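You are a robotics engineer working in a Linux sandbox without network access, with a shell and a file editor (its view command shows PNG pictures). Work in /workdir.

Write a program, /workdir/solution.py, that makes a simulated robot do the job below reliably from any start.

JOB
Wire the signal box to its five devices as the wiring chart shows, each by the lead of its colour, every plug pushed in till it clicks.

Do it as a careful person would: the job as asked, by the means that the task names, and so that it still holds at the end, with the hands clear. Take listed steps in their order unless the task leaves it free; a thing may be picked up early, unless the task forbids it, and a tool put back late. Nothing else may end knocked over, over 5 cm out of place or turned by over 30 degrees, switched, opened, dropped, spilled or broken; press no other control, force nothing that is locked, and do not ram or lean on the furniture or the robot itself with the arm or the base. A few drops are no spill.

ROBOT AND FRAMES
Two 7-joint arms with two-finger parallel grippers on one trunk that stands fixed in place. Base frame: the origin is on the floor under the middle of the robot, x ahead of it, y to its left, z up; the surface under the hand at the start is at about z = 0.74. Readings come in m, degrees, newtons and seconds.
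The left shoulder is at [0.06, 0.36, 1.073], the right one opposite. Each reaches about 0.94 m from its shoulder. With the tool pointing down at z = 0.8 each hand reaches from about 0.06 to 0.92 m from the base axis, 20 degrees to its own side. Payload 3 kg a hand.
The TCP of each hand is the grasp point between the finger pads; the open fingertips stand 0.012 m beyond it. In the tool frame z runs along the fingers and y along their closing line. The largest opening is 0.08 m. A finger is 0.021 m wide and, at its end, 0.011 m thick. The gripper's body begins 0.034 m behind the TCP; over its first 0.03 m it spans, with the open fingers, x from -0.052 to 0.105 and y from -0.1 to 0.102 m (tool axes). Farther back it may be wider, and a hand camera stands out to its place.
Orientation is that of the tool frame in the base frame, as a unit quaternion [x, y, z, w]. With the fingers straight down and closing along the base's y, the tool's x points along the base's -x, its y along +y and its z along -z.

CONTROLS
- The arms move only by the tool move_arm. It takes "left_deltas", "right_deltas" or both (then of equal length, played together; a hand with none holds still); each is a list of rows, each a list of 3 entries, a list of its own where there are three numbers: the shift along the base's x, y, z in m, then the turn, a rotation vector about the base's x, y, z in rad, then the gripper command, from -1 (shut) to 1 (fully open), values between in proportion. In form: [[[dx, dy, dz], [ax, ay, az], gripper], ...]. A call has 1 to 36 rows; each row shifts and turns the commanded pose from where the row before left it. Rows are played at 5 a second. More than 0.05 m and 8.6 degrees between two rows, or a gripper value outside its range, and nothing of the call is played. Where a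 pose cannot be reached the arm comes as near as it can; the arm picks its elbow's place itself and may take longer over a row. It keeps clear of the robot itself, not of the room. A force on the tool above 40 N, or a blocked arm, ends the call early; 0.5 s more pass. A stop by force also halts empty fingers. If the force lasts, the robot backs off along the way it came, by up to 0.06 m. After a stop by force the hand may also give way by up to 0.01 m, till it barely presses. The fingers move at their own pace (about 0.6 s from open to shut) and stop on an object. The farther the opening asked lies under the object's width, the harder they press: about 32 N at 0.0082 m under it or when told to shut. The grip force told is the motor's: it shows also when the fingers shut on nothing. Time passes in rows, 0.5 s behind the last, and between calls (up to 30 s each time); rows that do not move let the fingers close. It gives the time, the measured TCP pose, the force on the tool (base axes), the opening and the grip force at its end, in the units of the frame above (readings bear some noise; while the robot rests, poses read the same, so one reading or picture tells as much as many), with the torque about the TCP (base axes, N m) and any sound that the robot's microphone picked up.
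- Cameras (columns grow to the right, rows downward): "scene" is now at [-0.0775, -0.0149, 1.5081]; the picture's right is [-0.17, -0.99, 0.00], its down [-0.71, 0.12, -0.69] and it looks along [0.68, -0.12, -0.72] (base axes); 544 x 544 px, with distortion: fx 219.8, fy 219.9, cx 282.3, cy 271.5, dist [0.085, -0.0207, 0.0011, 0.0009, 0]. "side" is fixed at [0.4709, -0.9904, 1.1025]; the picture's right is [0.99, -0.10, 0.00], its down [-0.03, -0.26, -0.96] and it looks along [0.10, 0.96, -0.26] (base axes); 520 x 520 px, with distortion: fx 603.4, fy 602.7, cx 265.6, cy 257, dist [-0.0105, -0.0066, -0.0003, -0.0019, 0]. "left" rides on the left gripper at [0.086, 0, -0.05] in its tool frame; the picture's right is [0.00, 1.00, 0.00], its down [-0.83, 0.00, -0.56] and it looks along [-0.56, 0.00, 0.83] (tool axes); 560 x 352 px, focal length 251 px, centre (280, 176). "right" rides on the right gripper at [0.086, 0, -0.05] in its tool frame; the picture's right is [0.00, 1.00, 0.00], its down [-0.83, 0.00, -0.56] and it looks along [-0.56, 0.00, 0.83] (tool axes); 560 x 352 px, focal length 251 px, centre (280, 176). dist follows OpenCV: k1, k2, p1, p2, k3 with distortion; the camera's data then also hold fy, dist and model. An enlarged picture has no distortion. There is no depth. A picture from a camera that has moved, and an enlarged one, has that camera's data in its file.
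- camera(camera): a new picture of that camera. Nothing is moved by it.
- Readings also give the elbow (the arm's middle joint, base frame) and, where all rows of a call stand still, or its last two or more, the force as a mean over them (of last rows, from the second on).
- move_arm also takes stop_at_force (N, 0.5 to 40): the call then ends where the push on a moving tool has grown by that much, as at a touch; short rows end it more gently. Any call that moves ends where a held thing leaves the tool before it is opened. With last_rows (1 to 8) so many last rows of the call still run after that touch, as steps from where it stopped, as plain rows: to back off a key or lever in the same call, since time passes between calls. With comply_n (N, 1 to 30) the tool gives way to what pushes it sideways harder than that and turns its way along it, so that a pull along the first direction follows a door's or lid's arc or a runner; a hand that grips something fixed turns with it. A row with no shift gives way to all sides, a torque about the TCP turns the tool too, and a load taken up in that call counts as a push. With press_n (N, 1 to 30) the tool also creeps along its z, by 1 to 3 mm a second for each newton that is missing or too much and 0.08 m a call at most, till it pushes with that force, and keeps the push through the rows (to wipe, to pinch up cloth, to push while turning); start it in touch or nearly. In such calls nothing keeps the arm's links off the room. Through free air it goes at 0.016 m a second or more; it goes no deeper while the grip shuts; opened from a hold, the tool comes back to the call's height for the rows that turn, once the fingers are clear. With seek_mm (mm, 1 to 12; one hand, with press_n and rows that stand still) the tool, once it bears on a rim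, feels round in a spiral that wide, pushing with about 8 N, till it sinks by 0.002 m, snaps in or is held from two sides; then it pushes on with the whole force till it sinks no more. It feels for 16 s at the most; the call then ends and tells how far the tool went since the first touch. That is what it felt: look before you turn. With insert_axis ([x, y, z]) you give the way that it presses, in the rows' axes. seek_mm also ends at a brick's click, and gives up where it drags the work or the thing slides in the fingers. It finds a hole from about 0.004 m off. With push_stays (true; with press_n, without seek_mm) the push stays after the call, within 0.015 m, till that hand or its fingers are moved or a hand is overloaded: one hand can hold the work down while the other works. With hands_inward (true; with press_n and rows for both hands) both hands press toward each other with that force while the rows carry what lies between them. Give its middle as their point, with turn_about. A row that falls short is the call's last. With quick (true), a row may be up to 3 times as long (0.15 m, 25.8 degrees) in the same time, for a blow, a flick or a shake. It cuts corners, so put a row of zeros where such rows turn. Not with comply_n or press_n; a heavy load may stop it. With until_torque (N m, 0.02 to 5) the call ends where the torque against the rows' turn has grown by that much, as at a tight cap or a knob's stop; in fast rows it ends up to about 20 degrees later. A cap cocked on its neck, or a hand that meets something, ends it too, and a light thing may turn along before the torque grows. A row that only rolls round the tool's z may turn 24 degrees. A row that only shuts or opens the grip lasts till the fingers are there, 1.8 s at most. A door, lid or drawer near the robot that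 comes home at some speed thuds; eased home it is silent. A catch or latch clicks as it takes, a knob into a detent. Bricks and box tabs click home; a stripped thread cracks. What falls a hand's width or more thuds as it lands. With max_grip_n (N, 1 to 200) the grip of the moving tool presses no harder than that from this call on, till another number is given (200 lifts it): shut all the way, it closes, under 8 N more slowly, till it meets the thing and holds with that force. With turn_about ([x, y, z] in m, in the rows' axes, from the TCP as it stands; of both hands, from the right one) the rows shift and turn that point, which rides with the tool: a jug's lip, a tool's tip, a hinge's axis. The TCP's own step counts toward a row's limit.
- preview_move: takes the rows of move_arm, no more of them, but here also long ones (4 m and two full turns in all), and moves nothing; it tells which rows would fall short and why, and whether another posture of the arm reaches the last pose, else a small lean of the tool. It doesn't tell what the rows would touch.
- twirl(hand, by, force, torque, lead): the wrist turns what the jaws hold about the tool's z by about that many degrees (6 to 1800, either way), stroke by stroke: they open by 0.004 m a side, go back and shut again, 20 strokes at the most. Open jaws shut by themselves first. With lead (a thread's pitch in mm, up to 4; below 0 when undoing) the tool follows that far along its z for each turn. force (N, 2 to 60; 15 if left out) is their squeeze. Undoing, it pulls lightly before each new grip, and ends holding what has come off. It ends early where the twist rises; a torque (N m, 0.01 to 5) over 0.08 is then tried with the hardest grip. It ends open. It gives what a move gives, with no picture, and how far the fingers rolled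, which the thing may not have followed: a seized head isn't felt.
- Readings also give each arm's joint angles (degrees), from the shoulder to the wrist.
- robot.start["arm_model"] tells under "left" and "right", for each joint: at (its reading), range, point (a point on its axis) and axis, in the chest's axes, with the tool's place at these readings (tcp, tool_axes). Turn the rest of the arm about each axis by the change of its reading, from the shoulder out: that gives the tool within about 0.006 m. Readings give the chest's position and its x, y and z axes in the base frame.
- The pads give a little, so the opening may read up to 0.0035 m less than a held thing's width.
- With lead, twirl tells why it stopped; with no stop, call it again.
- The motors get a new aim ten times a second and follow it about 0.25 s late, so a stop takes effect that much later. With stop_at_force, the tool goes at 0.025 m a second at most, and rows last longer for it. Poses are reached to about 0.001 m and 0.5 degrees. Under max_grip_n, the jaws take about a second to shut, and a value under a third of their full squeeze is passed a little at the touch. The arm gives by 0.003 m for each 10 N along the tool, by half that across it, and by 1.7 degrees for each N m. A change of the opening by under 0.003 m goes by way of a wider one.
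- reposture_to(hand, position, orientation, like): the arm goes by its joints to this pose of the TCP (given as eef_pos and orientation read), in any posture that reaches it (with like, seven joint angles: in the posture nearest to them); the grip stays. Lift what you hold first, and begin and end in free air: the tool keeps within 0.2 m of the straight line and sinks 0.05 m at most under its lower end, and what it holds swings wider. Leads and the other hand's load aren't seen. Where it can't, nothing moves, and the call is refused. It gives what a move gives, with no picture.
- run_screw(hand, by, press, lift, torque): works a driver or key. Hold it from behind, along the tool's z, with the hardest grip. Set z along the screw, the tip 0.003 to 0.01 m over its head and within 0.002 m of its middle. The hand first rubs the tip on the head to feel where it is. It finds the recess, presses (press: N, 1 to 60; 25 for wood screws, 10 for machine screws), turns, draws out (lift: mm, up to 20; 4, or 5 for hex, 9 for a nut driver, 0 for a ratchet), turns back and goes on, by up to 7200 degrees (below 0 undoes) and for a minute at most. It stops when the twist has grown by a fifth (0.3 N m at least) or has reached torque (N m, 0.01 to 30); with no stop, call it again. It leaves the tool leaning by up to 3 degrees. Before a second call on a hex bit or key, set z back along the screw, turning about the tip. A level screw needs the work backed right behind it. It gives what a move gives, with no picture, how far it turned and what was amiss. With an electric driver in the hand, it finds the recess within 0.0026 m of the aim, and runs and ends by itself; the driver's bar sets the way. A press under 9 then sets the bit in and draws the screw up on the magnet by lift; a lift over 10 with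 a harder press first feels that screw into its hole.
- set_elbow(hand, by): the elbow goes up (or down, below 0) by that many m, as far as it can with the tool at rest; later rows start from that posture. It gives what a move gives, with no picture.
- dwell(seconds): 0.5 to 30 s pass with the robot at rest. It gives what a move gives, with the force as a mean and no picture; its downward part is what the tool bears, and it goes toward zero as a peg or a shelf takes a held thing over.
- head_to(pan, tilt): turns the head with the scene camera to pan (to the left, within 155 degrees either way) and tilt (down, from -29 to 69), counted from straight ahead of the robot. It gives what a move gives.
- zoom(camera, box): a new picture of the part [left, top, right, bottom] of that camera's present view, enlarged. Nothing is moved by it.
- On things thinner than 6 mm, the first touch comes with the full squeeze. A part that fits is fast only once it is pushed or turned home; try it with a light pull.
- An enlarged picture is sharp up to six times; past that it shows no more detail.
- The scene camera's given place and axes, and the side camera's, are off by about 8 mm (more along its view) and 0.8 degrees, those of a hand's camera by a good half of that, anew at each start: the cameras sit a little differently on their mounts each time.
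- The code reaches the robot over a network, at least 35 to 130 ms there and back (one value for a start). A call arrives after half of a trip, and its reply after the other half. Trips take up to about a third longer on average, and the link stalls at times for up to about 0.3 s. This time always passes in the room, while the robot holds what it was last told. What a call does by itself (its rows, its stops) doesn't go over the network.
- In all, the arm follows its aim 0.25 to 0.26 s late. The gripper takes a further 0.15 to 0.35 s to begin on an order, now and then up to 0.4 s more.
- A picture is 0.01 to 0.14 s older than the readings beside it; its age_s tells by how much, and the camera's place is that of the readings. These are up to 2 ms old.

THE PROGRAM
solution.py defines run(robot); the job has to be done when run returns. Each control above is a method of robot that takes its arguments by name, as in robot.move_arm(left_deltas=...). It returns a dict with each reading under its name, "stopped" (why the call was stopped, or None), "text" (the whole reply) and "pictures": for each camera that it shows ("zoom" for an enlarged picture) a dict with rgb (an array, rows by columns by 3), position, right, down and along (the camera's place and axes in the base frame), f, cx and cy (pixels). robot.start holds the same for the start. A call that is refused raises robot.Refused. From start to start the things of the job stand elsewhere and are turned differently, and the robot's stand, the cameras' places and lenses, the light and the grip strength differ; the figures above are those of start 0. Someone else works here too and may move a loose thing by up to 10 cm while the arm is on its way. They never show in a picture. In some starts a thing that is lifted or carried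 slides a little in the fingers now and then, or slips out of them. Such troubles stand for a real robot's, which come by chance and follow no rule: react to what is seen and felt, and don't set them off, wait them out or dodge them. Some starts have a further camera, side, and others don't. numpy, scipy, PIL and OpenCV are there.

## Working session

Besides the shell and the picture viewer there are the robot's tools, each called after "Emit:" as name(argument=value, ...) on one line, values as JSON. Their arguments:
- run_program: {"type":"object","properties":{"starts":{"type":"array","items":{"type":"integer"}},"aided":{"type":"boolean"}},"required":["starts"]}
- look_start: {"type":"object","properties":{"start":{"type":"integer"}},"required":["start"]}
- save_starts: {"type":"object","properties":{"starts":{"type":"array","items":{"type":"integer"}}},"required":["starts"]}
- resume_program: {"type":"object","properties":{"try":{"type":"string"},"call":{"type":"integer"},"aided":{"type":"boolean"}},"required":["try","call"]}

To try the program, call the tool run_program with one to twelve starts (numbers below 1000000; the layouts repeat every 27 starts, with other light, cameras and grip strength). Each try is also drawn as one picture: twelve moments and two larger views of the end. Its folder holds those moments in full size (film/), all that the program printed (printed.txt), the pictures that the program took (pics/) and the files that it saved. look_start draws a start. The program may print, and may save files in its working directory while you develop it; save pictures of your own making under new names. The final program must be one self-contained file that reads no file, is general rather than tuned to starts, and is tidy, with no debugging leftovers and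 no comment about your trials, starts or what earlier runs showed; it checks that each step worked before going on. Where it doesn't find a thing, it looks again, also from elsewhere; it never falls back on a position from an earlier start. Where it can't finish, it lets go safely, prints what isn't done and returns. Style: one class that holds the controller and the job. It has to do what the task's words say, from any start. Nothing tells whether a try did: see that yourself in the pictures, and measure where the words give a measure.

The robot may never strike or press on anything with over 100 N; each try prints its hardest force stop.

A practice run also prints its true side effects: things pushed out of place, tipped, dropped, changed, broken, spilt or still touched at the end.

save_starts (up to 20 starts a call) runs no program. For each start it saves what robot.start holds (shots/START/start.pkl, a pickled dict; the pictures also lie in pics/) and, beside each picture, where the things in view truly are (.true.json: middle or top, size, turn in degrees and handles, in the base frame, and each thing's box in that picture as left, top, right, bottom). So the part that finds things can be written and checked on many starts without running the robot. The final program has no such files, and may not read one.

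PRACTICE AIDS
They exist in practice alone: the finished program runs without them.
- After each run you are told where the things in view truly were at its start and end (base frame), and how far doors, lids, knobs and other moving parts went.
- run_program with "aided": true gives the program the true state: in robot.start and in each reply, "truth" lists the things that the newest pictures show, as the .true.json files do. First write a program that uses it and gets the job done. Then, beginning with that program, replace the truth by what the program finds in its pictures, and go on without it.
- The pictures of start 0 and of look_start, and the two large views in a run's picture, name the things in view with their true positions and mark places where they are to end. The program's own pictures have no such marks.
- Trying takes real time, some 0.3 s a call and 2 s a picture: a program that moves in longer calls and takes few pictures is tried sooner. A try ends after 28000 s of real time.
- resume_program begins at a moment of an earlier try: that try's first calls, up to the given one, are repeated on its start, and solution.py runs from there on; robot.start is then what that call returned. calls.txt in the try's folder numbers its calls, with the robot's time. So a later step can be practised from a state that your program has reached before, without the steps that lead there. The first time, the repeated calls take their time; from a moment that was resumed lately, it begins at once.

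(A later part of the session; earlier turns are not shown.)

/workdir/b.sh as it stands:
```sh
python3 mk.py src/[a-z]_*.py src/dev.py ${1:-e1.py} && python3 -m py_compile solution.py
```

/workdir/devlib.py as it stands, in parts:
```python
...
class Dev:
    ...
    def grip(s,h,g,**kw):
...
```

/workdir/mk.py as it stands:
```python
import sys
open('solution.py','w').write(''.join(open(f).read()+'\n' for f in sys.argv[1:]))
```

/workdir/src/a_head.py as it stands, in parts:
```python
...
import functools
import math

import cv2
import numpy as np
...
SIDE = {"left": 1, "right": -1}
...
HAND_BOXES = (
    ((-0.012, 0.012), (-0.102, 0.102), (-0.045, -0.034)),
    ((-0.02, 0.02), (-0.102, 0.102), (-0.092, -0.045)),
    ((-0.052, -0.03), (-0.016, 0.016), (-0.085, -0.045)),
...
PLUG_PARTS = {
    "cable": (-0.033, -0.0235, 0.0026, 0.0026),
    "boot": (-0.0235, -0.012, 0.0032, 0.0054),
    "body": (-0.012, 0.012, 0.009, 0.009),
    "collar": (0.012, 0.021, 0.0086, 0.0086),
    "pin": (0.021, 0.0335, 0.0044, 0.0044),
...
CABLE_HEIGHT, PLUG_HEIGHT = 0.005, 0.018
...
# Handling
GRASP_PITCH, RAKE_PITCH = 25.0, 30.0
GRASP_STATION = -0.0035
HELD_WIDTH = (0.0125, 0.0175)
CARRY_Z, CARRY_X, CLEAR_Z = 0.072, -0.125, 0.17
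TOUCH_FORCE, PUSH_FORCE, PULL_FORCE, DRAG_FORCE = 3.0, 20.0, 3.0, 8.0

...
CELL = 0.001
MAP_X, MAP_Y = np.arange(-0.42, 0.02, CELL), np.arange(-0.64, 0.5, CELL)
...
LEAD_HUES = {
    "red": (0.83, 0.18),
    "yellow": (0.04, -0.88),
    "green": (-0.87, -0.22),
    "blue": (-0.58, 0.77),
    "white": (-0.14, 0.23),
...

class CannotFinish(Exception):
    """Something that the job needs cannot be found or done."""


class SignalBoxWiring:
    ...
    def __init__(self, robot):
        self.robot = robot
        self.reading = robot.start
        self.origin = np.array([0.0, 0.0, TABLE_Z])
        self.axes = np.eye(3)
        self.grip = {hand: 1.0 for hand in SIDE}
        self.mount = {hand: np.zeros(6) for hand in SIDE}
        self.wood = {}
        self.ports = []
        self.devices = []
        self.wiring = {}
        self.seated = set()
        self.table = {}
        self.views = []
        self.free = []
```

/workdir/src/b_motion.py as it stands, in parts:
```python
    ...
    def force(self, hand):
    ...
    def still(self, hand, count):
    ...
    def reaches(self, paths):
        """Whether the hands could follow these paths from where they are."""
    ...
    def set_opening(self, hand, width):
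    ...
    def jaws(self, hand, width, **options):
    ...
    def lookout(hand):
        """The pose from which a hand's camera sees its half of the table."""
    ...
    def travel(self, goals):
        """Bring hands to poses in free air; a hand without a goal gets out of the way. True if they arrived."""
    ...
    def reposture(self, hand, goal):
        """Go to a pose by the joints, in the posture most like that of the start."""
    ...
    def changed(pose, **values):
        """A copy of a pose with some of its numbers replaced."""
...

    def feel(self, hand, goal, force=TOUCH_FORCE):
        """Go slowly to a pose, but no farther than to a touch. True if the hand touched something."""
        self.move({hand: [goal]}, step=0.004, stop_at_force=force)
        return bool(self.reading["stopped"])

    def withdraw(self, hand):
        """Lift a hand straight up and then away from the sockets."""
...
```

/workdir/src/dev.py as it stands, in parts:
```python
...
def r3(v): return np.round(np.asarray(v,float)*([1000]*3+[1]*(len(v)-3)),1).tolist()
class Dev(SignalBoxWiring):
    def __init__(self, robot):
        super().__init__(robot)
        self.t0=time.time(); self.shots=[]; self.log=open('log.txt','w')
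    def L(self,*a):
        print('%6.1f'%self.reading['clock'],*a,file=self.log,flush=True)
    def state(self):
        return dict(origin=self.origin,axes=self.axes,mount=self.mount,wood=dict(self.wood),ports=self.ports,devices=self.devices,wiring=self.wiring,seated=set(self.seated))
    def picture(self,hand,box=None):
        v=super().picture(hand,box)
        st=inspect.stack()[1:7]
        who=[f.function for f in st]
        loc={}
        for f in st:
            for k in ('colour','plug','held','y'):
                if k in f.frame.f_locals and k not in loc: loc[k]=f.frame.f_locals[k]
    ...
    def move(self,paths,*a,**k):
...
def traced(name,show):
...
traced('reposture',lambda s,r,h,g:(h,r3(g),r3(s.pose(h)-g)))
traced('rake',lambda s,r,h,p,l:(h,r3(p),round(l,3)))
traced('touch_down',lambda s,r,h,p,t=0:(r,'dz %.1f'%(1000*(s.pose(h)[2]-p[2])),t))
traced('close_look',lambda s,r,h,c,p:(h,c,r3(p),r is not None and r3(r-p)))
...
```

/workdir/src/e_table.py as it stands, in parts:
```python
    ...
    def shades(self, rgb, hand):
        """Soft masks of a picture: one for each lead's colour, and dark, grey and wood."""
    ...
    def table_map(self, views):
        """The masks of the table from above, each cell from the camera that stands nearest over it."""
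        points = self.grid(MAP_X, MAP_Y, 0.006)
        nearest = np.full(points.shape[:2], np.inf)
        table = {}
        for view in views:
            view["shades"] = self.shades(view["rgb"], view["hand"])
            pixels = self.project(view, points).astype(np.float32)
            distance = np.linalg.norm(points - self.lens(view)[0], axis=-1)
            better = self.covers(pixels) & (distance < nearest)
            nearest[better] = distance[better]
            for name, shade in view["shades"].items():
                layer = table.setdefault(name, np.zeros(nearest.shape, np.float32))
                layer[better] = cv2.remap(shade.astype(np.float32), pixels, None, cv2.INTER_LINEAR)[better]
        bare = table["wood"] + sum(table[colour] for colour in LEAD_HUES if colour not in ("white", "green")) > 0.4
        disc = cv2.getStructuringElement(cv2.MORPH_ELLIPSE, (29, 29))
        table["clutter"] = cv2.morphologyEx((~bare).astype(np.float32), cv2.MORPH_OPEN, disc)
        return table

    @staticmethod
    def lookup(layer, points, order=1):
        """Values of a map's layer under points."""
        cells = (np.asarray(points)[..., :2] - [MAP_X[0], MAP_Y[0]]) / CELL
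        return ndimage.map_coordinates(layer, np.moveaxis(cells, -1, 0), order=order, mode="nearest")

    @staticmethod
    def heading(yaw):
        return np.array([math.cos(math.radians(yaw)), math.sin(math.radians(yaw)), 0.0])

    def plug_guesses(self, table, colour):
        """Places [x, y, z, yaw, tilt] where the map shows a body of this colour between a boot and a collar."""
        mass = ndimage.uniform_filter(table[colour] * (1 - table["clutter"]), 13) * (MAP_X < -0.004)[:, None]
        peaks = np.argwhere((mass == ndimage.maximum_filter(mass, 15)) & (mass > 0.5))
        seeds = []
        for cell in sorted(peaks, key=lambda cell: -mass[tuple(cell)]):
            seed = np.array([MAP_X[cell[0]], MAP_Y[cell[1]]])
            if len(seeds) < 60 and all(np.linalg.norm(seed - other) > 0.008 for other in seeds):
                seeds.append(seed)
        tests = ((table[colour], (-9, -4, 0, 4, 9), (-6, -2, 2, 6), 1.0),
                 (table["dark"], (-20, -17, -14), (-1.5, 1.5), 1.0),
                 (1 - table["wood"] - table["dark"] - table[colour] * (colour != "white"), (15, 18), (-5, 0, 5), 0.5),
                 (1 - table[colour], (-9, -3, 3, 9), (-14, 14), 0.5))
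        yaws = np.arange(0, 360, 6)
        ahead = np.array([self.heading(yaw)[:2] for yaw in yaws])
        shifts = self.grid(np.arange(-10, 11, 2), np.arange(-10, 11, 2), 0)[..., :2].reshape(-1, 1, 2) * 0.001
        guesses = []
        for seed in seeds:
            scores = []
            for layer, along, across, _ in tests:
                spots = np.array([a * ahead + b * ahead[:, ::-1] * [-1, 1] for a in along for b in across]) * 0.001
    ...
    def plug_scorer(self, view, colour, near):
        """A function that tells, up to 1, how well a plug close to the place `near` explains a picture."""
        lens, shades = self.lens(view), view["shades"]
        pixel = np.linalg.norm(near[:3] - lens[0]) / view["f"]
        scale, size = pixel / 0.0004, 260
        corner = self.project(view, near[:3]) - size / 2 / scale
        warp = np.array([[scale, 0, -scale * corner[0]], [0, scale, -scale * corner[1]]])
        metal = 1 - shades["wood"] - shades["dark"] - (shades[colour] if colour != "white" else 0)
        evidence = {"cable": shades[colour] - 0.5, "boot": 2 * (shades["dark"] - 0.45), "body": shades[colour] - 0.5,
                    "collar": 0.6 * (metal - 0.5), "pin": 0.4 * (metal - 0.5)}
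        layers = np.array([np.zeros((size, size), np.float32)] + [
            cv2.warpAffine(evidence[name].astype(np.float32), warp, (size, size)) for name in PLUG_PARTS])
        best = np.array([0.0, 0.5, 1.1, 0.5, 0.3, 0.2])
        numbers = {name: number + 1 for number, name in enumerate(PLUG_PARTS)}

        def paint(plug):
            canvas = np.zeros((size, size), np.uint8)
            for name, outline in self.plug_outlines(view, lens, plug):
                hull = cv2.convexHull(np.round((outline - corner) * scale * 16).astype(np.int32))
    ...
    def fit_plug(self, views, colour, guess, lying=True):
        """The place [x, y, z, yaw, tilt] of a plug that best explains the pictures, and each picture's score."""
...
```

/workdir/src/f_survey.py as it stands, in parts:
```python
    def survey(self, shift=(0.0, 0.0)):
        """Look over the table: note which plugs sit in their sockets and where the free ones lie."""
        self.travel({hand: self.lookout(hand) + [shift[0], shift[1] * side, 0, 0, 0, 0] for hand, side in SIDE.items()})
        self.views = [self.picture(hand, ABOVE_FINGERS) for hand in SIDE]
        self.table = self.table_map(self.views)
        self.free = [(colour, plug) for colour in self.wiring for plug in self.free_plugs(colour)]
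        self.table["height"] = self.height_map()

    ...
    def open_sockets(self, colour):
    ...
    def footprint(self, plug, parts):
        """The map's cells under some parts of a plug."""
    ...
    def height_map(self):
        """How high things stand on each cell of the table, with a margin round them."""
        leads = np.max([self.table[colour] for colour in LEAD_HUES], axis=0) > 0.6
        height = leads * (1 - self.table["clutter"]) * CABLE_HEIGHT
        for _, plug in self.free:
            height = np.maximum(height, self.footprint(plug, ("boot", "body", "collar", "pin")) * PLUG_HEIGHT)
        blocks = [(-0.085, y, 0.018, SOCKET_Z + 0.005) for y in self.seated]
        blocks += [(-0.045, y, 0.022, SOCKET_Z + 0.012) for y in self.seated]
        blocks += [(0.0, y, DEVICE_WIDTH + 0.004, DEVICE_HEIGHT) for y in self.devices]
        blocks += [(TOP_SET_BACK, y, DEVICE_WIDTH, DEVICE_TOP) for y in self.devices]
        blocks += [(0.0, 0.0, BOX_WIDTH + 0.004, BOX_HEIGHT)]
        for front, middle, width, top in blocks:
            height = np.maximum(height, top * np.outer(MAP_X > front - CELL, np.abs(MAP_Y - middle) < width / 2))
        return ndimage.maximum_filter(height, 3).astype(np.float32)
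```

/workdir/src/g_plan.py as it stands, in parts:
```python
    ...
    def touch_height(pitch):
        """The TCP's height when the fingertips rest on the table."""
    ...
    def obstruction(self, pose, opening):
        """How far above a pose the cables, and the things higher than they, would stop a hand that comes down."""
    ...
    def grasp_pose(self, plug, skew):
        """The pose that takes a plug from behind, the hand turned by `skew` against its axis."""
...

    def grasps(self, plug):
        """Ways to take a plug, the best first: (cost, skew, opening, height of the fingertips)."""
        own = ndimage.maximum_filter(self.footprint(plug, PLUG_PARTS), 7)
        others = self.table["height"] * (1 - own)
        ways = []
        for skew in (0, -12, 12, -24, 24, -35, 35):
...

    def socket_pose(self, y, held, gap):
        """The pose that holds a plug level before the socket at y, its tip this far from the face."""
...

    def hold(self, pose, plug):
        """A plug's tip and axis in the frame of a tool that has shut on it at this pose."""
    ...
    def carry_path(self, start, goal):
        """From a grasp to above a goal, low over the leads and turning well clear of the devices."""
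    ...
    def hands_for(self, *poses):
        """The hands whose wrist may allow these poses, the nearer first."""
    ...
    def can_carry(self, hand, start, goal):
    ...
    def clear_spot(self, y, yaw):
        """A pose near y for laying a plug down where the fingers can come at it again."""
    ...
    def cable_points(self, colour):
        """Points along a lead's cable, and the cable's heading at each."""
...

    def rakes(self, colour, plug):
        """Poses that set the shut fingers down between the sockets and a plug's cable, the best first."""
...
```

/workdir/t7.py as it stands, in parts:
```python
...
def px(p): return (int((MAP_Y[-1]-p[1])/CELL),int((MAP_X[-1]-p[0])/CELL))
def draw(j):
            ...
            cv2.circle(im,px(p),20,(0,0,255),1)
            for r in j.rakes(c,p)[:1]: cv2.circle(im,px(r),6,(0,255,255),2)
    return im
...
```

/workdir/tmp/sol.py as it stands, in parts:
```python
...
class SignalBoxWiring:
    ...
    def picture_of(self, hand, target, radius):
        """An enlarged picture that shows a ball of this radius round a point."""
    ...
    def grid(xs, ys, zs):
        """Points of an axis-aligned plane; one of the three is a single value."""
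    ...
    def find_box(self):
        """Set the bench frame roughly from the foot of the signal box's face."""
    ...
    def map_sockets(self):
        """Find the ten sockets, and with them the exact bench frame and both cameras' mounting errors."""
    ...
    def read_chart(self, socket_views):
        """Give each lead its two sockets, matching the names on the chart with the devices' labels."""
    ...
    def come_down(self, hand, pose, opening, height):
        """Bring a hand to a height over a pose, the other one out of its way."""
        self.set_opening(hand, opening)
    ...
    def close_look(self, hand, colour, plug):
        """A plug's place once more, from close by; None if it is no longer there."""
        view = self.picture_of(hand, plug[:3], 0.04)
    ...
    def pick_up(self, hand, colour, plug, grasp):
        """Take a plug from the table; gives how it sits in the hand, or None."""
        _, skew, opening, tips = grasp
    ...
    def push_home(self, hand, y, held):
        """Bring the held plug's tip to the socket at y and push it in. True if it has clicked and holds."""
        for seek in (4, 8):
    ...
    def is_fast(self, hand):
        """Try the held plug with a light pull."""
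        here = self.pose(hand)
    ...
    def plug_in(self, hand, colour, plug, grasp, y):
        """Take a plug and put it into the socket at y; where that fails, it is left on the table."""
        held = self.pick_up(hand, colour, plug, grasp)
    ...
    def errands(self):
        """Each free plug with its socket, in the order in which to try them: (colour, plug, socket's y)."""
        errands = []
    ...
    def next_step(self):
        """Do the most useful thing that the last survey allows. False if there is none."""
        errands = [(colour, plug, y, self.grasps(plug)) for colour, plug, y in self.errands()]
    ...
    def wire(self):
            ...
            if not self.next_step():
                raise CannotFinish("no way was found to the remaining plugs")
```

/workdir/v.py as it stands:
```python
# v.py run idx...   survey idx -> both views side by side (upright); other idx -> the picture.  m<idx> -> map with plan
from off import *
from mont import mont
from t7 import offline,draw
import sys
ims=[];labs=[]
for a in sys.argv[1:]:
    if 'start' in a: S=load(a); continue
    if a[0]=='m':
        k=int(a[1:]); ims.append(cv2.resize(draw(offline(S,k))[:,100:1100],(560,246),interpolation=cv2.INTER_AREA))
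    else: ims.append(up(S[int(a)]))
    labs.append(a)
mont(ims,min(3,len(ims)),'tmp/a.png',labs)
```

View /workdir/tmp/a.png

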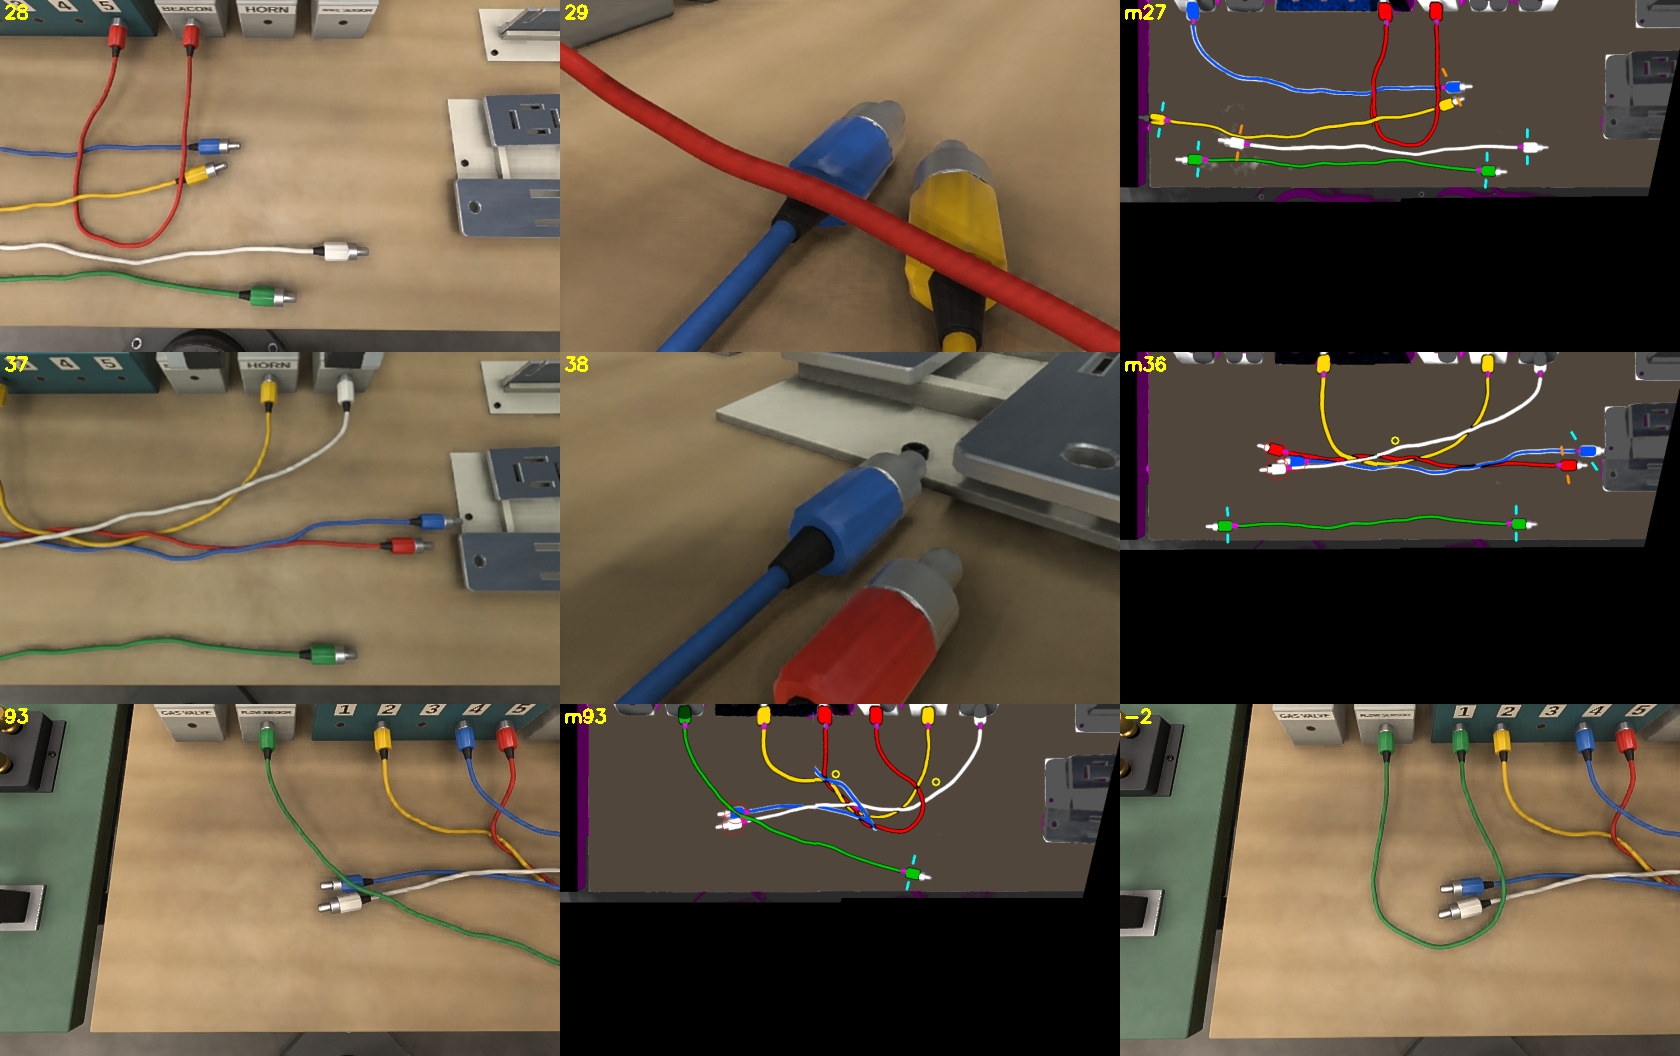

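```bash
cd /workdir && python3 - <<'EOF'
s=open('src/a_head.py').read()
s=s.replace('''    ((-0.012, 0.012), (-0.102, 0.102), (-0.045, -0.034)),
    ((-0.02, 0.02), (-0.102, 0.102), (-0.092, -0.045)),''','''    ((-0.016, 0.016), (-0.105, 0.105), (-0.045, -0.034)),
    ((-0.023, 0.023), (-0.105, 0.105), (-0.092, -0.045)),''')
s=s.replace("GRASP_PITCH, RAKE_PITCH = 25.0, 30.0","GRASP_PITCH = 25.0")
s=s.replace("TOUCH_FORCE, PUSH_FORCE, PULL_FORCE, DRAG_FORCE = 3.0, 20.0, 3.0, 8.0","TOUCH_FORCE, PUSH_FORCE, PULL_FORCE, DRAG_FORCE = 4.0, 20.0, 3.0, 12.0")
s=s.replace("        self.free = []\n","        self.free = []\n        self.setbacks = []\n")
s=s.replace('''class CannotFinish(''','''Grasp = namedtuple("Grasp", "cost skew opening tips")
Shift = namedtuple("Shift", "cost pose opening stroke")


class CannotFinish(''')
s=s.replace("import math\n","import math\nfrom collections import namedtuple\n")
open('src/a_head.py','w').write(s)

s=open('src/e_table.py').read()
s=s.replace('''        tests = ((table[colour], (-9, -4, 0, 4, 9), (-6, -2, 2, 6), 1.0),
                 (table["dark"], (-20, -17, -14), (-1.5, 1.5), 1.0),
                 (1 - table["wood"] - table["dark"] - table[colour] * (colour != "white"), (15, 18), (-5, 0, 5), 0.5),
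''','''        hidden = 0.5 * self.other_leads(table, colour)
        tests = ((np.maximum(table[colour], hidden), (-9, -4, 0, 4, 9), (-6, -2, 2, 6), 1.0),
                 (np.maximum(table["dark"], hidden), (-20, -17, -14), (-1.5, 1.5), 1.0),
                 (np.maximum(self.metal(table), hidden), (15, 18), (-5, 0, 5), 0.7),
''')
s=s.replace('''    def plug_guesses(''','''    @staticmethod
    def other_leads(shades, colour):
        return np.max([shades[other] for other in LEAD_HUES if other != colour], axis=0)

    def metal(self, shades):
        return np.clip(1 - shades["wood"] - shades["dark"] - self.other_leads(shades, "white"), 0, 1)

    def plug_guesses(''')
s=s.replace('''        metal = 1 - shades["wood"] - shades["dark"] - (shades[colour] if colour != "white" else 0)
        evidence = {"cable": shades[colour] - 0.5, "boot": 2 * (shades["dark"] - 0.45), "body": shades[colour] - 0.5,
                    "collar": 0.6 * (metal - 0.5), "pin": 0.4 * (metal - 0.5)}
''','''        hidden = 0.4 * self.other_leads(shades, colour)
        own, dark, metal = (np.maximum(shade, hidden) - 0.5 for shade in (shades[colour], shades["dark"], self.metal(shades)))
        evidence = {"cable": own, "boot": 2 * dark + 0.1, "body": own, "collar": 0.6 * metal, "pin": 0.4 * metal}
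''')
open('src/e_table.py','w').write(s)

s=open('src/f_survey.py').read()
s=s.replace('''        self.travel({hand: self.lookout(hand) + [shift[0], shift[1] * side, 0, 0, 0, 0] for hand, side in SIDE.items()})
''','''        goals = {hand: self.lookout(hand) + [shift[0], shift[1] * side, 0, 0, 0, 0] for hand, side in SIDE.items()}
        self.travel(goals)
        for hand in SIDE:
            if abs(self.reading[hand + "_joint angles"][2]) > 40:
                self.reposture(hand, goals[hand])
''')
s=s.replace('''        leads = np.max([self.table[colour] for colour in LEAD_HUES], axis=0) > 0.6
        height = leads * (1 - self.table["clutter"]) * CABLE_HEIGHT
''','''        leads = np.array([self.table[colour] * (1 - self.table["clutter"]) > 0.6 for colour in LEAD_HUES])
        bodies = ndimage.binary_opening(leads[[colour != "white" for colour in LEAD_HUES]], np.ones((1, 11, 11)))
        height = np.maximum(leads.any(axis=0) * CABLE_HEIGHT, bodies.any(axis=0) * PLUG_HEIGHT)
''')
open('src/f_survey.py','w').write(s)

s=open('src/g_plan.py').read()
a=s.index('    def grasps(self'); b=s.index('    def socket_pose')
s=s[:a]+'''    def doubt(self, pose):
        """A cost for trying again what has been tried at this place without success."""
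        near = [other for other in self.setbacks if np.linalg.norm(other[:2] - pose[:2]) < 0.015]
        return sum(2.0 if abs(other[3] - pose[3]) < 15 else 0.8 for other in near)

    def between_pads(self, layer, pose, opening):
        """Values of a map's layer between the fingertips."""
        gap = self.grid(np.linspace(-0.008, 0.012, 7), np.linspace(-0.5, 0.5, 15) * opening, 0.0)
        return self.lookup(layer, pose[:3] + gap @ Rotation.from_euler("z", pose[3], degrees=True).as_matrix().T)

    def without_plug(self, plug):
        """The map of heights with one plug left out."""
        return self.table["height"] * (1 - ndimage.maximum_filter(self.footprint(plug, PLUG_PARTS), 7))

    def grasps(self, plug):
        """Ways to take a plug, the best first. Beside a cable the fingertips stay above it."""
        others, ways = self.without_plug(plug), []
        for skew in (0, -12, 12, -24, 24, -35, 35):
            pose, slant = self.grasp_pose(plug, skew), math.radians(abs(skew))
            least = (PLUG_HEIGHT + 0.021 * math.sin(slant)) / math.cos(slant)
            options = []
            for opening, cost in ((least + 0.009, 0.15), (least + 0.016, 0.0), (least + 0.026, 0.1)):
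                cable, blocked = self.obstruction(pose, opening)
                between = self.between_pads(others, pose, opening)
                if not blocked and between.max() < CABLE_HEIGHT + 0.002:
                    crowded = bool(cable > 0.002 or np.mean(between > 0.002) > 0.04)
                    cost += (skew / 30) ** 2 + 0.8 * crowded + self.doubt(pose)
                    cost += self.between_pads(self.table["clutter"], pose, opening + 0.03).max()
                    options.append(Grasp(cost, skew, opening, CABLE_HEIGHT * crowded))
            ways += sorted(options)[:1]
        return sorted(way for way in ways if way.cost < 2.7)

'''+s[b:]
a=s.index('    def rakes(self')
s=s[:a]+'''    def strokes(self, colour, plug):
        """Straight moves that would bring a plug to a better place: (cost, direction in degrees, length)."""
        own = ndimage.maximum_filter(self.table[colour] > 0.3, 7)
        others = self.without_plug(plug)
        tall, low = (others > CABLE_HEIGHT + 0.001) | (self.table["clutter"] > 0.5), (others > 0) & ~own
        to_tall, to_low = (ndimage.distance_transform_edt(~things) * CELL for things in (tall, low))
        unease = (2.5 * np.clip((0.042 - to_tall) / 0.03, 0, 1) + 0.6 * np.clip(1 - to_low / 0.03, 0, 1)
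                  + np.clip((MAP_X + 0.09) / 0.02, 0, None)[:, None])
        strokes = []
        for direction in range(0, 360, 30):
            for length in (0.035, 0.05, 0.065):
                way = plug[:3] + np.linspace(0.012, length, 16)[:, None] * self.heading(direction)
                swept = max(self.lookup(tall * 1.0, way).max(), 0.2 * self.lookup(low * 1.0, way).max())
                strokes.append((self.lookup(unease, way)[-1] + swept + 5 * length, direction, length))
        return sorted(strokes)

    def sweep_pose(self, point, radius, direction):
        """How to set the shut fingers down behind a point, to sweep it in a direction: (cost, pose), or None."""
        yaw = (direction + 90) % 180 - 90
        lean = -1 if math.cos(math.radians(direction - yaw)) > 0 else 1
        ways = []
        for pitch, gap, cost in ((20, 0.014, 0.0), (20, 0.02, 0.05), (30, 0.014, 0.2), (20, 0.009, 0.2), (30, 0.008, 0.3),
                                 (30, 0.004, 0.5), (30, 0.002, 0.8)):
            x, y = point - (radius + gap) * self.heading(direction)[:2]
            pose = np.array([x, y, self.touch_height(pitch), yaw, 0.0, lean * pitch])
            cable, blocked = self.obstruction(pose, 0.0)
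            if blocked < PLUG_HEIGHT and not self.obstruction(pose + [0, 0, PLUG_HEIGHT * (blocked > 0), 0, 0, 0], 0.0)[1]:
                ways.append((cost + 0.4 * (cable > 0.002) + 0.9 * (blocked > 0) + 1.0 * (blocked > 0 and x > -0.05), pose))
        return min(ways, key=lambda way: way[0], default=None)

    def pinch_pose(self, colour, point, heading):
        """The pose that takes a cable alone between the fingertips, or None."""
        pose = np.array([*point, self.touch_height(0), (heading + 90) % 180 - 90, 0.0, 0.0])
        foreign = self.between_pads(self.other_leads(self.table, colour), pose, PINCH_OPENING)
        return pose if foreign.mean() < 0.08 and max(self.obstruction(pose, PINCH_OPENING)) < 0.002 else None

    def shifts(self, colour, plug):
        """Ways to shift a plug that cannot be taken where it lies, the best first: by a sweep or by its cable."""
        strokes, ways = self.strokes(colour, plug), []
        anchors = [(point, heading, CABLE_HEIGHT / 2) for point, heading in self.cable_points(colour)]
        anchors = sorted(anchors, key=lambda anchor: np.linalg.norm(anchor[0] - plug[:2]))[:20]
        for point, heading, radius in [(plug[:2] - 0.006 * self.heading(plug[3])[:2], plug[3], PLUG_HEIGHT / 2), *anchors]:
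            distance = np.linalg.norm(point - plug[:2])
            pinch = self.pinch_pose(colour, point, heading) if radius < CABLE_HEIGHT else None
            directions = set()
            for cost, direction, length in strokes:
                if direction in directions or len(directions) == 4:
                    continue
                directions.add(direction)
                cost += 8 * abs(distance - 0.04)
                stroke = self.heading(direction) * (length + 0.15 * distance)
                if pinch is not None:
                    pushing = max(self.heading(direction) @ self.heading(plug[3]), 0) * distance
                    ways.append(Shift(cost + 10 * pushing + self.doubt(pinch), pinch, PINCH_OPENING, stroke))
                sweep = abs(math.sin(math.radians(direction - heading))) > 0.6 and self.sweep_pose(point, radius, direction)
                if sweep:
                    slack = np.linalg.norm(sweep[1][:2] - point) - radius
                    ways.append(Shift(cost + 0.2 + sweep[0] + self.doubt(sweep[1]), sweep[1], 0.0, stroke + slack * self.heading(direction)))
        return sorted(ways, key=lambda way: way.cost)
'''
open('src/g_plan.py','w').write(s)
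s=open('src/a_head.py').read()
s=s.replace("GRASP_STATION = -0.0035\n","GRASP_STATION = -0.0035\nPINCH_OPENING = 0.018\n")
open('src/a_head.py','w').write(s)

s=open('src/b_motion.py').read()
s=s.replace('''    def feel(self, hand, goal, force=TOUCH_FORCE):
        """Go slowly to a pose, but no farther than to a touch. True if the hand touched something."""
        self.move({hand: [goal]}, step=0.004, stop_at_force=force)
        return bool(self.reading["stopped"])
''','''    def feel(self, hand, *path, force=TOUCH_FORCE):
        """Go slowly through some poses, but no farther than to a touch. True if the hand touched something."""
        self.move({hand: path}, step=0.004 if force == TOUCH_FORCE else 0.02, stop_at_force=force)
        return bool(self.reading["stopped"])

    def nudge(self, hand, shift):
        """Shift a hand's aim a little and let the force settle."""
        row = [(self.axes @ shift).tolist(), [0.0, 0.0, 0.0], self.grip[hand]]
        self.reading = self.robot.move_arm(**{hand + "_deltas": [row] + self.still(hand, 2)})
''')
open('src/b_motion.py','w').write(s)
EOF
cat > src/h_act.py <<'EOF'
    # ---------------------------------------------------------------- handling

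    def come_down(self, hand, pose, opening, height):
        """Bring a hand to a height over a pose, the other one out of its way."""
        self.set_opening(hand, opening)
        return (self.travel({hand: self.changed(pose, z=CLEAR_Z)})
                and self.move({hand: [self.changed(pose, z=pose[2] + height)]}, step=0.03, rest=2))

    def touch_down(self, hand, pose, tips=0.0):
        """Lower the fingertips to just over the table, or what lies on it; gives their height."""
        self.feel(hand, self.changed(pose, z=pose[2] + (tips or -0.002)))
        height = max(self.pose(hand)[2] - pose[2] + 0.0007, tips)
        self.move({hand: [self.changed(pose, z=pose[2] + height)]}, rest=1)
        return height

    def holds_plug(self, hand):
        return HELD_WIDTH[0] < self.opening(hand) < HELD_WIDTH[1]

    def close_look(self, hand, colour, plug):
        """A plug's place once more, from close by; None if it is no longer there."""
        view = self.picture_of(hand, plug[:3], 0.04)
        view["shades"] = self.shades(view["rgb"], hand)
        fitted, (score,) = self.fit_plug([view], colour, plug)
        return fitted if score > 0.15 and np.linalg.norm(fitted[:2] - plug[:2]) < 0.012 else None

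    def pick_up(self, hand, colour, plug, grasp):
        """Take a plug from the table; gives how it sits in the hand, or None."""
        pose = self.grasp_pose(plug, grasp.skew)
        self.setbacks.append(pose)
        if not self.come_down(hand, pose, grasp.opening, 0.05):
            return None
        plug = self.close_look(hand, colour, plug)
        if plug is None:
            return None
        pose = self.grasp_pose(plug, grasp.skew)
        self.feel(hand, self.changed(pose, z=pose[2] + 0.035))
        if self.touch_down(hand, pose, grasp.tips) > CABLE_HEIGHT + 0.005:
            return None
        self.jaws(hand, 0.0)
        if not self.holds_plug(hand):
            self.jaws(hand, grasp.opening)
            return None
        self.setbacks.pop()
        return self.hold(self.pose(hand), plug)

    def carry(self, hand, goal):
        """Carry the held plug to above a goal. True if its lead let it get there and it is still in the hand."""
        return not self.feel(hand, *self.carry_path(self.pose(hand), goal), force=DRAG_FORCE) and self.holds_plug(hand)

    def let_go(self, hand):
        self.jaws(hand, PLUG_HEIGHT + 0.01)

    def lay_down(self, hand, spot):
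        """Lay the held plug on the table, at a spot or as near to it as its lead allows."""
        if self.opening(hand) > 0.003:
            self.carry(hand, spot)
            self.feel(hand, self.changed(self.pose(hand), z=spot[2] + 0.001))
        self.let_go(hand)

    def push_home(self, hand, y, held):
        """Bring the held plug's tip to the socket at y and push it in. True if it has clicked and holds."""
        before = self.socket_pose(y, held, 0.007)
        for seek in (4, 8):
            if self.feel(hand, before, force=DRAG_FORCE):
                return False
            self.move({hand: [before]}, rest=1)
            self.feel(hand, self.socket_pose(y, held, -0.004))
            self.reading = self.robot.move_arm(**{hand + "_deltas": self.still(hand, 5)}, press_n=PUSH_FORCE, seek_mm=seek,
                                               insert_axis=self.axes[:, 0].tolist())
            clicked = "snap" in self.reading["text"] or "click" in self.reading["text"]
            if self.is_fast(hand) and clicked:
                return True
            if not self.holds_plug(hand):
                return False
        return False

    def is_fast(self, hand):
        """Try the held plug with a light pull."""
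        for _ in range(10):
            pull = self.force(hand)[0]
            if pull > PULL_FORCE:
                return True
            self.nudge(hand, [min(0.00022 * pull, 0.0) - 0.0007, 0.0, 0.0])
        return False

    def plug_in(self, hand, colour, plug, grasp, y):
        """Take a plug and put it into the socket at y; where that fails, it is left on the table."""
        held = self.pick_up(hand, colour, plug, grasp)
        if held is not None:
            if self.carry(hand, self.socket_pose(y, held, 0.008)) and self.push_home(hand, y, held):
                self.seated.add(y)
                self.let_go(hand)
            else:
                self.lay_down(hand, self.clear_spot(self.pose(hand)[1], 0.0))
        self.withdraw(hand)

    def sweep(self, hand, pose, stroke):
        """Set the shut fingers down and draw them over the table; on top of something they press till they sink."""
        goal = pose + [*stroke, 0, 0, 0]
        if not self.come_down(hand, pose - [0.012, 0, 0, 0, 0, 0], 0.0, 0.04) or self.feel(hand, pose + [0, 0, 0.025, 0, 0, 0]):
            return
        if self.touch_down(hand, pose) > 0.003:
            start = [*(0.02 * stroke / np.linalg.norm(stroke)), 0, 0, 0]
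            self.move({hand: [self.pose(hand) + start]}, step=0.002, press_n=TOUCH_FORCE, insert_axis=[0.0, 0.0, -1.0])
            self.touch_down(hand, pose + start)
        self.feel(hand, self.changed(goal, z=self.pose(hand)[2]), force=DRAG_FORCE)
        self.move({hand: [self.pose(hand) + [*(-0.01 * stroke[:2] / np.linalg.norm(stroke)), 0.015, 0, 0, 0]]})

    def drag(self, hand, pose, stroke):
        """Take a cable between the fingertips and move it over the table."""
        if not self.come_down(hand, pose, PINCH_OPENING, 0.05) or self.touch_down(hand, pose) > 0.012:
            return
        self.jaws(hand, 0.0)
        here = self.pose(hand)
        self.feel(hand, here + [0, 0, 0.015, 0, 0, 0], here + [*stroke[:2], 0.015, 0, 0, 0], force=DRAG_FORCE)
        self.feel(hand, self.changed(self.pose(hand), z=here[2] + 0.002))
        self.jaws(hand, PINCH_OPENING)
EOF
cat > src/i_job.py <<'EOF'
    # --------------------------------------------------------------------- job

    def errands(self):
        """Each free plug with its socket, in the order in which to try them: (colour, plug, socket's y)."""
        errands = []
        for colour in self.wiring:
            plugs, sockets = [plug for name, plug in self.free if name == colour], self.open_sockets(colour)
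            if len(plugs) < len(sockets):
                continue
            for plug, y in zip(plugs, sockets):
                order = (len(sockets), -np.mean(plugs, axis=0)[0], abs(plug[1] - y))
                errands.append((order, colour, plug, y))
        return [errand[1:] for errand in sorted(errands, key=lambda errand: errand[0])]

    def try_shift(self, colour, plug):
        for shift in self.shifts(colour, plug)[:5]:
            path = [self.changed(shift.pose, z=CLEAR_Z), shift.pose, shift.pose + [*shift.stroke, 0, 0, 0]]
            for hand in self.hands_for(shift.pose):
                if self.reaches({hand: path}):
                    self.setbacks.append(shift.pose)
                    (self.drag if shift.opening else self.sweep)(hand, shift.pose, shift.stroke)
                    self.withdraw(hand)
                    return True
        return False

    def try_plug_in(self, colour, plug, y):
        for grasp in self.grasps(plug)[:4]:
            start = self.grasp_pose(plug, grasp.skew)
            goal = self.socket_pose(y, self.hold(start, plug), -0.016)
            for hand in self.hands_for(start, goal):
                if self.can_carry(hand, start, goal):
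                    self.plug_in(hand, colour, plug, grasp, y)
                    return True
        return False

    def try_hand_over(self, colour, plug, y):
        for grasp in self.grasps(plug)[:4]:
            start = self.grasp_pose(plug, grasp.skew)
            spot = self.clear_spot((plug[1] + y) / 2, start[3] / 2)
            for hand in self.hands_for(start, spot):
                if self.can_carry(hand, start, spot):
                    if self.pick_up(hand, colour, plug, grasp) is not None:
                        self.lay_down(hand, spot)
                    self.withdraw(hand)
                    return True
        return False

    def next_step(self):
        """Do the most useful thing that the last survey allows. False if there is none."""
        for colour, plug in sorted(self.free, key=lambda item: -item[1][0]):
            if not self.seated and plug[0] > -0.08 and not self.grasps(plug) and self.try_shift(colour, plug):
                return True
        return any(self.try_plug_in(colour, plug, y) or self.try_hand_over(colour, plug, y) or self.try_shift(colour, plug)
                   for colour, plug, y in self.errands())

    def wire(self):
        self.find_box()
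        self.read_chart(self.map_sockets())
        for _ in range(36):
            self.survey()
            if len(self.seated) == 10:
                return
            if not self.next_step():
                raise CannotFinish("no way was found to the remaining plugs")
EOF
python3 - <<'EOF'
s=open('/workdir/src/dev.py').read()
s=s.replace("traced('rake',lambda s,r,h,p,l:(h,r3(p),round(l,3)))","traced('sweep',lambda s,r,h,p,l:(h,r3(p),r3(l)))\ntraced('drag',lambda s,r,h,p,l:(h,r3(p),r3(l)))")
s=s.replace("traced('touch_down',lambda s,r,h,p,t=0:(r,'dz %.1f'%(1000*(s.pose(h)[2]-p[2])),t))","traced('touch_down',lambda s,r,h,p,t=0:(bool(r<t+0.003),'dz %.1f'%(1000*r),t))")
s=s.replace("self.log=open('log.txt','w')","""self.log=open('log.txt','w')
        class W:
            def __getattr__(w,k): return getattr(robot,k)
            def move_arm(w,**k):
                r=robot.move_arm(**k); t=r['stopped'] or ''
                f=max(np.linalg.norm(r[h+'_wrist_force']) for h in SIDE)
                who=[x.function for x in inspect.stack()[1:7] if x.function not in('move','f','feel')][:2]
                if t and 'it sank' not in t and not ('touch_down' in who and f<10 and '40' not in t[:90]): print('%6.1f'%r['clock'],'   STOP',who,round(f,1),t[:130],file=self.log,flush=True)
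                hd=[l for l in r['text'].splitlines() if 'heard' in l and 'snap' not in l]
                if hd: print('%6.1f'%r['clock'],'   HEARD',who,hd,file=self.log,flush=True)
                return r
        self.robot=W()""")
s=s.replace("seated=set(self.seated))","seated=set(self.seated),setbacks=list(self.setbacks))")
s+='''
def _push(self,hand,y,held,old=Dev.push_home):
    self.picture_of(hand,self.pose(hand)[:3]+[-0.012,0,-0.008],0.03); return old(self,hand,y,held)
Dev.push_home=_push
'''
open('/workdir/src/dev.py','w').write(s)
s=open('/workdir/t7.py').read()
s=s.replace("""            for r in j.rakes(c,p)[:1]: cv2.circle(im,px(r),6,(0,255,255),2)""","""            for r in j.shifts(c,p)[:1]:
                cv2.circle(im,px(r.pose),6,(0,255,255),-1 if r.opening else 2); cv2.arrowedLine(im,px(r.pose),px(r.pose[:3]+r.stroke),(0,255,255),1)""")
open('/workdir/t7.py','w').write(s)
EOF
sh b.sh; time python3 v.py 009_start20 m14 m27 009_start23 m14 m18 m36 m33 m93 m96 009_start6 m14
```

```text
real	1m8.705s
user	1m3.066s
sys	0m1.565s
```

View /workdir/tmp/a.png

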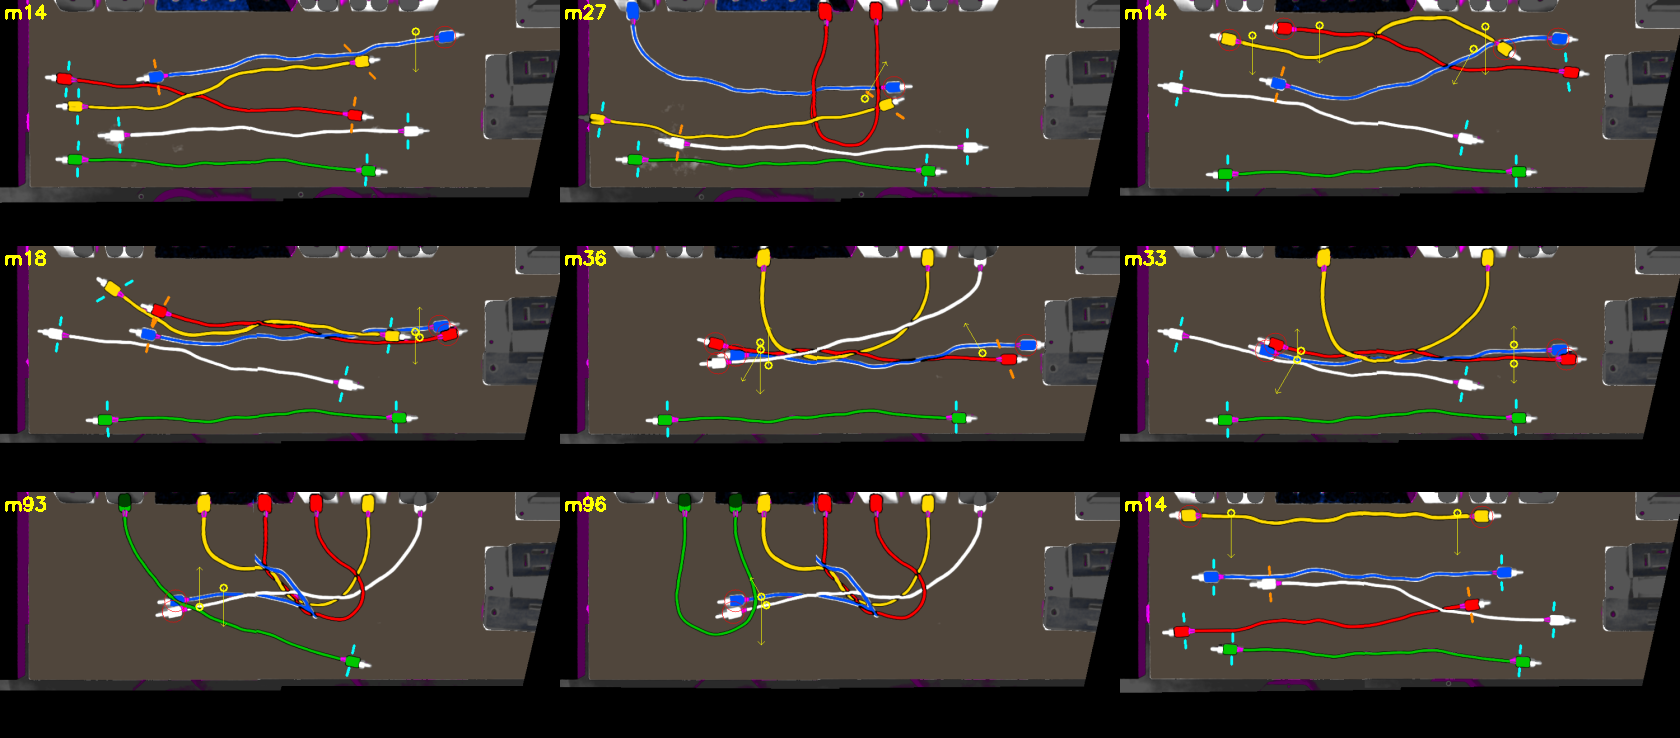

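```bash
cd /workdir && python3 - <<'EOF'
s=open('src/g_plan.py').read()
s=s.replace('''                    slack = np.linalg.norm(sweep[1][:2] - point) - radius
                    ways.append(Shift(cost + 0.2 + sweep[0] + self.doubt(sweep[1]), sweep[1], 0.0, stroke + slack * self.heading(direction)))
''','''                    effort, pose = sweep
                    slack = np.linalg.norm(pose[:2] - point) - radius
                    swath = pose[:3] + np.linspace(0.004, slack + 0.03, 30)[:, None] * self.heading(direction)
                    effort += 0.2 + 0.9 * (self.lookup(foreign, swath).max() > 0.6) + self.doubt(pose)
                    ways.append(Shift(cost + effort, pose, 0.0, stroke + slack * self.heading(direction)))
''')
s=s.replace('''        strokes, ways = self.strokes(colour, plug), []
''','''        strokes, ways = self.strokes(colour, plug), []
        foreign = ndimage.minimum_filter(self.other_leads(self.table, colour), 3)
''')
s=s.replace("self.pinch_pose(colour, point, heading)","self.pinch_pose(point, heading, foreign)").replace("def pinch_pose(self, colour, point, heading):","def pinch_pose(self, point, heading, foreign):")
s=s.replace('''        foreign = self.between_pads(self.other_leads(self.table, colour), pose, PINCH_OPENING)
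        return pose if foreign.mean() < 0.08 and max(self.obstruction(pose, PINCH_OPENING)) < 0.002 else None''','''        alone = self.between_pads(foreign, pose, PINCH_OPENING).mean() < 0.03
        return pose if alone and max(self.obstruction(pose, PINCH_OPENING)) < 0.002 else None''')
open('src/g_plan.py','w').write(s)
s=open('src/e_table.py').read()
s=s.replace('''bare = table["wood"] + sum(table[colour] for colour in LEAD_HUES if colour not in ("white", "green")) > 0.4''','''bare = table["wood"] + self.other_leads(table, "white") > 0.4''')
open('src/e_table.py','w').write(s)
EOF
sh b.sh
```

```text
(no output)
```

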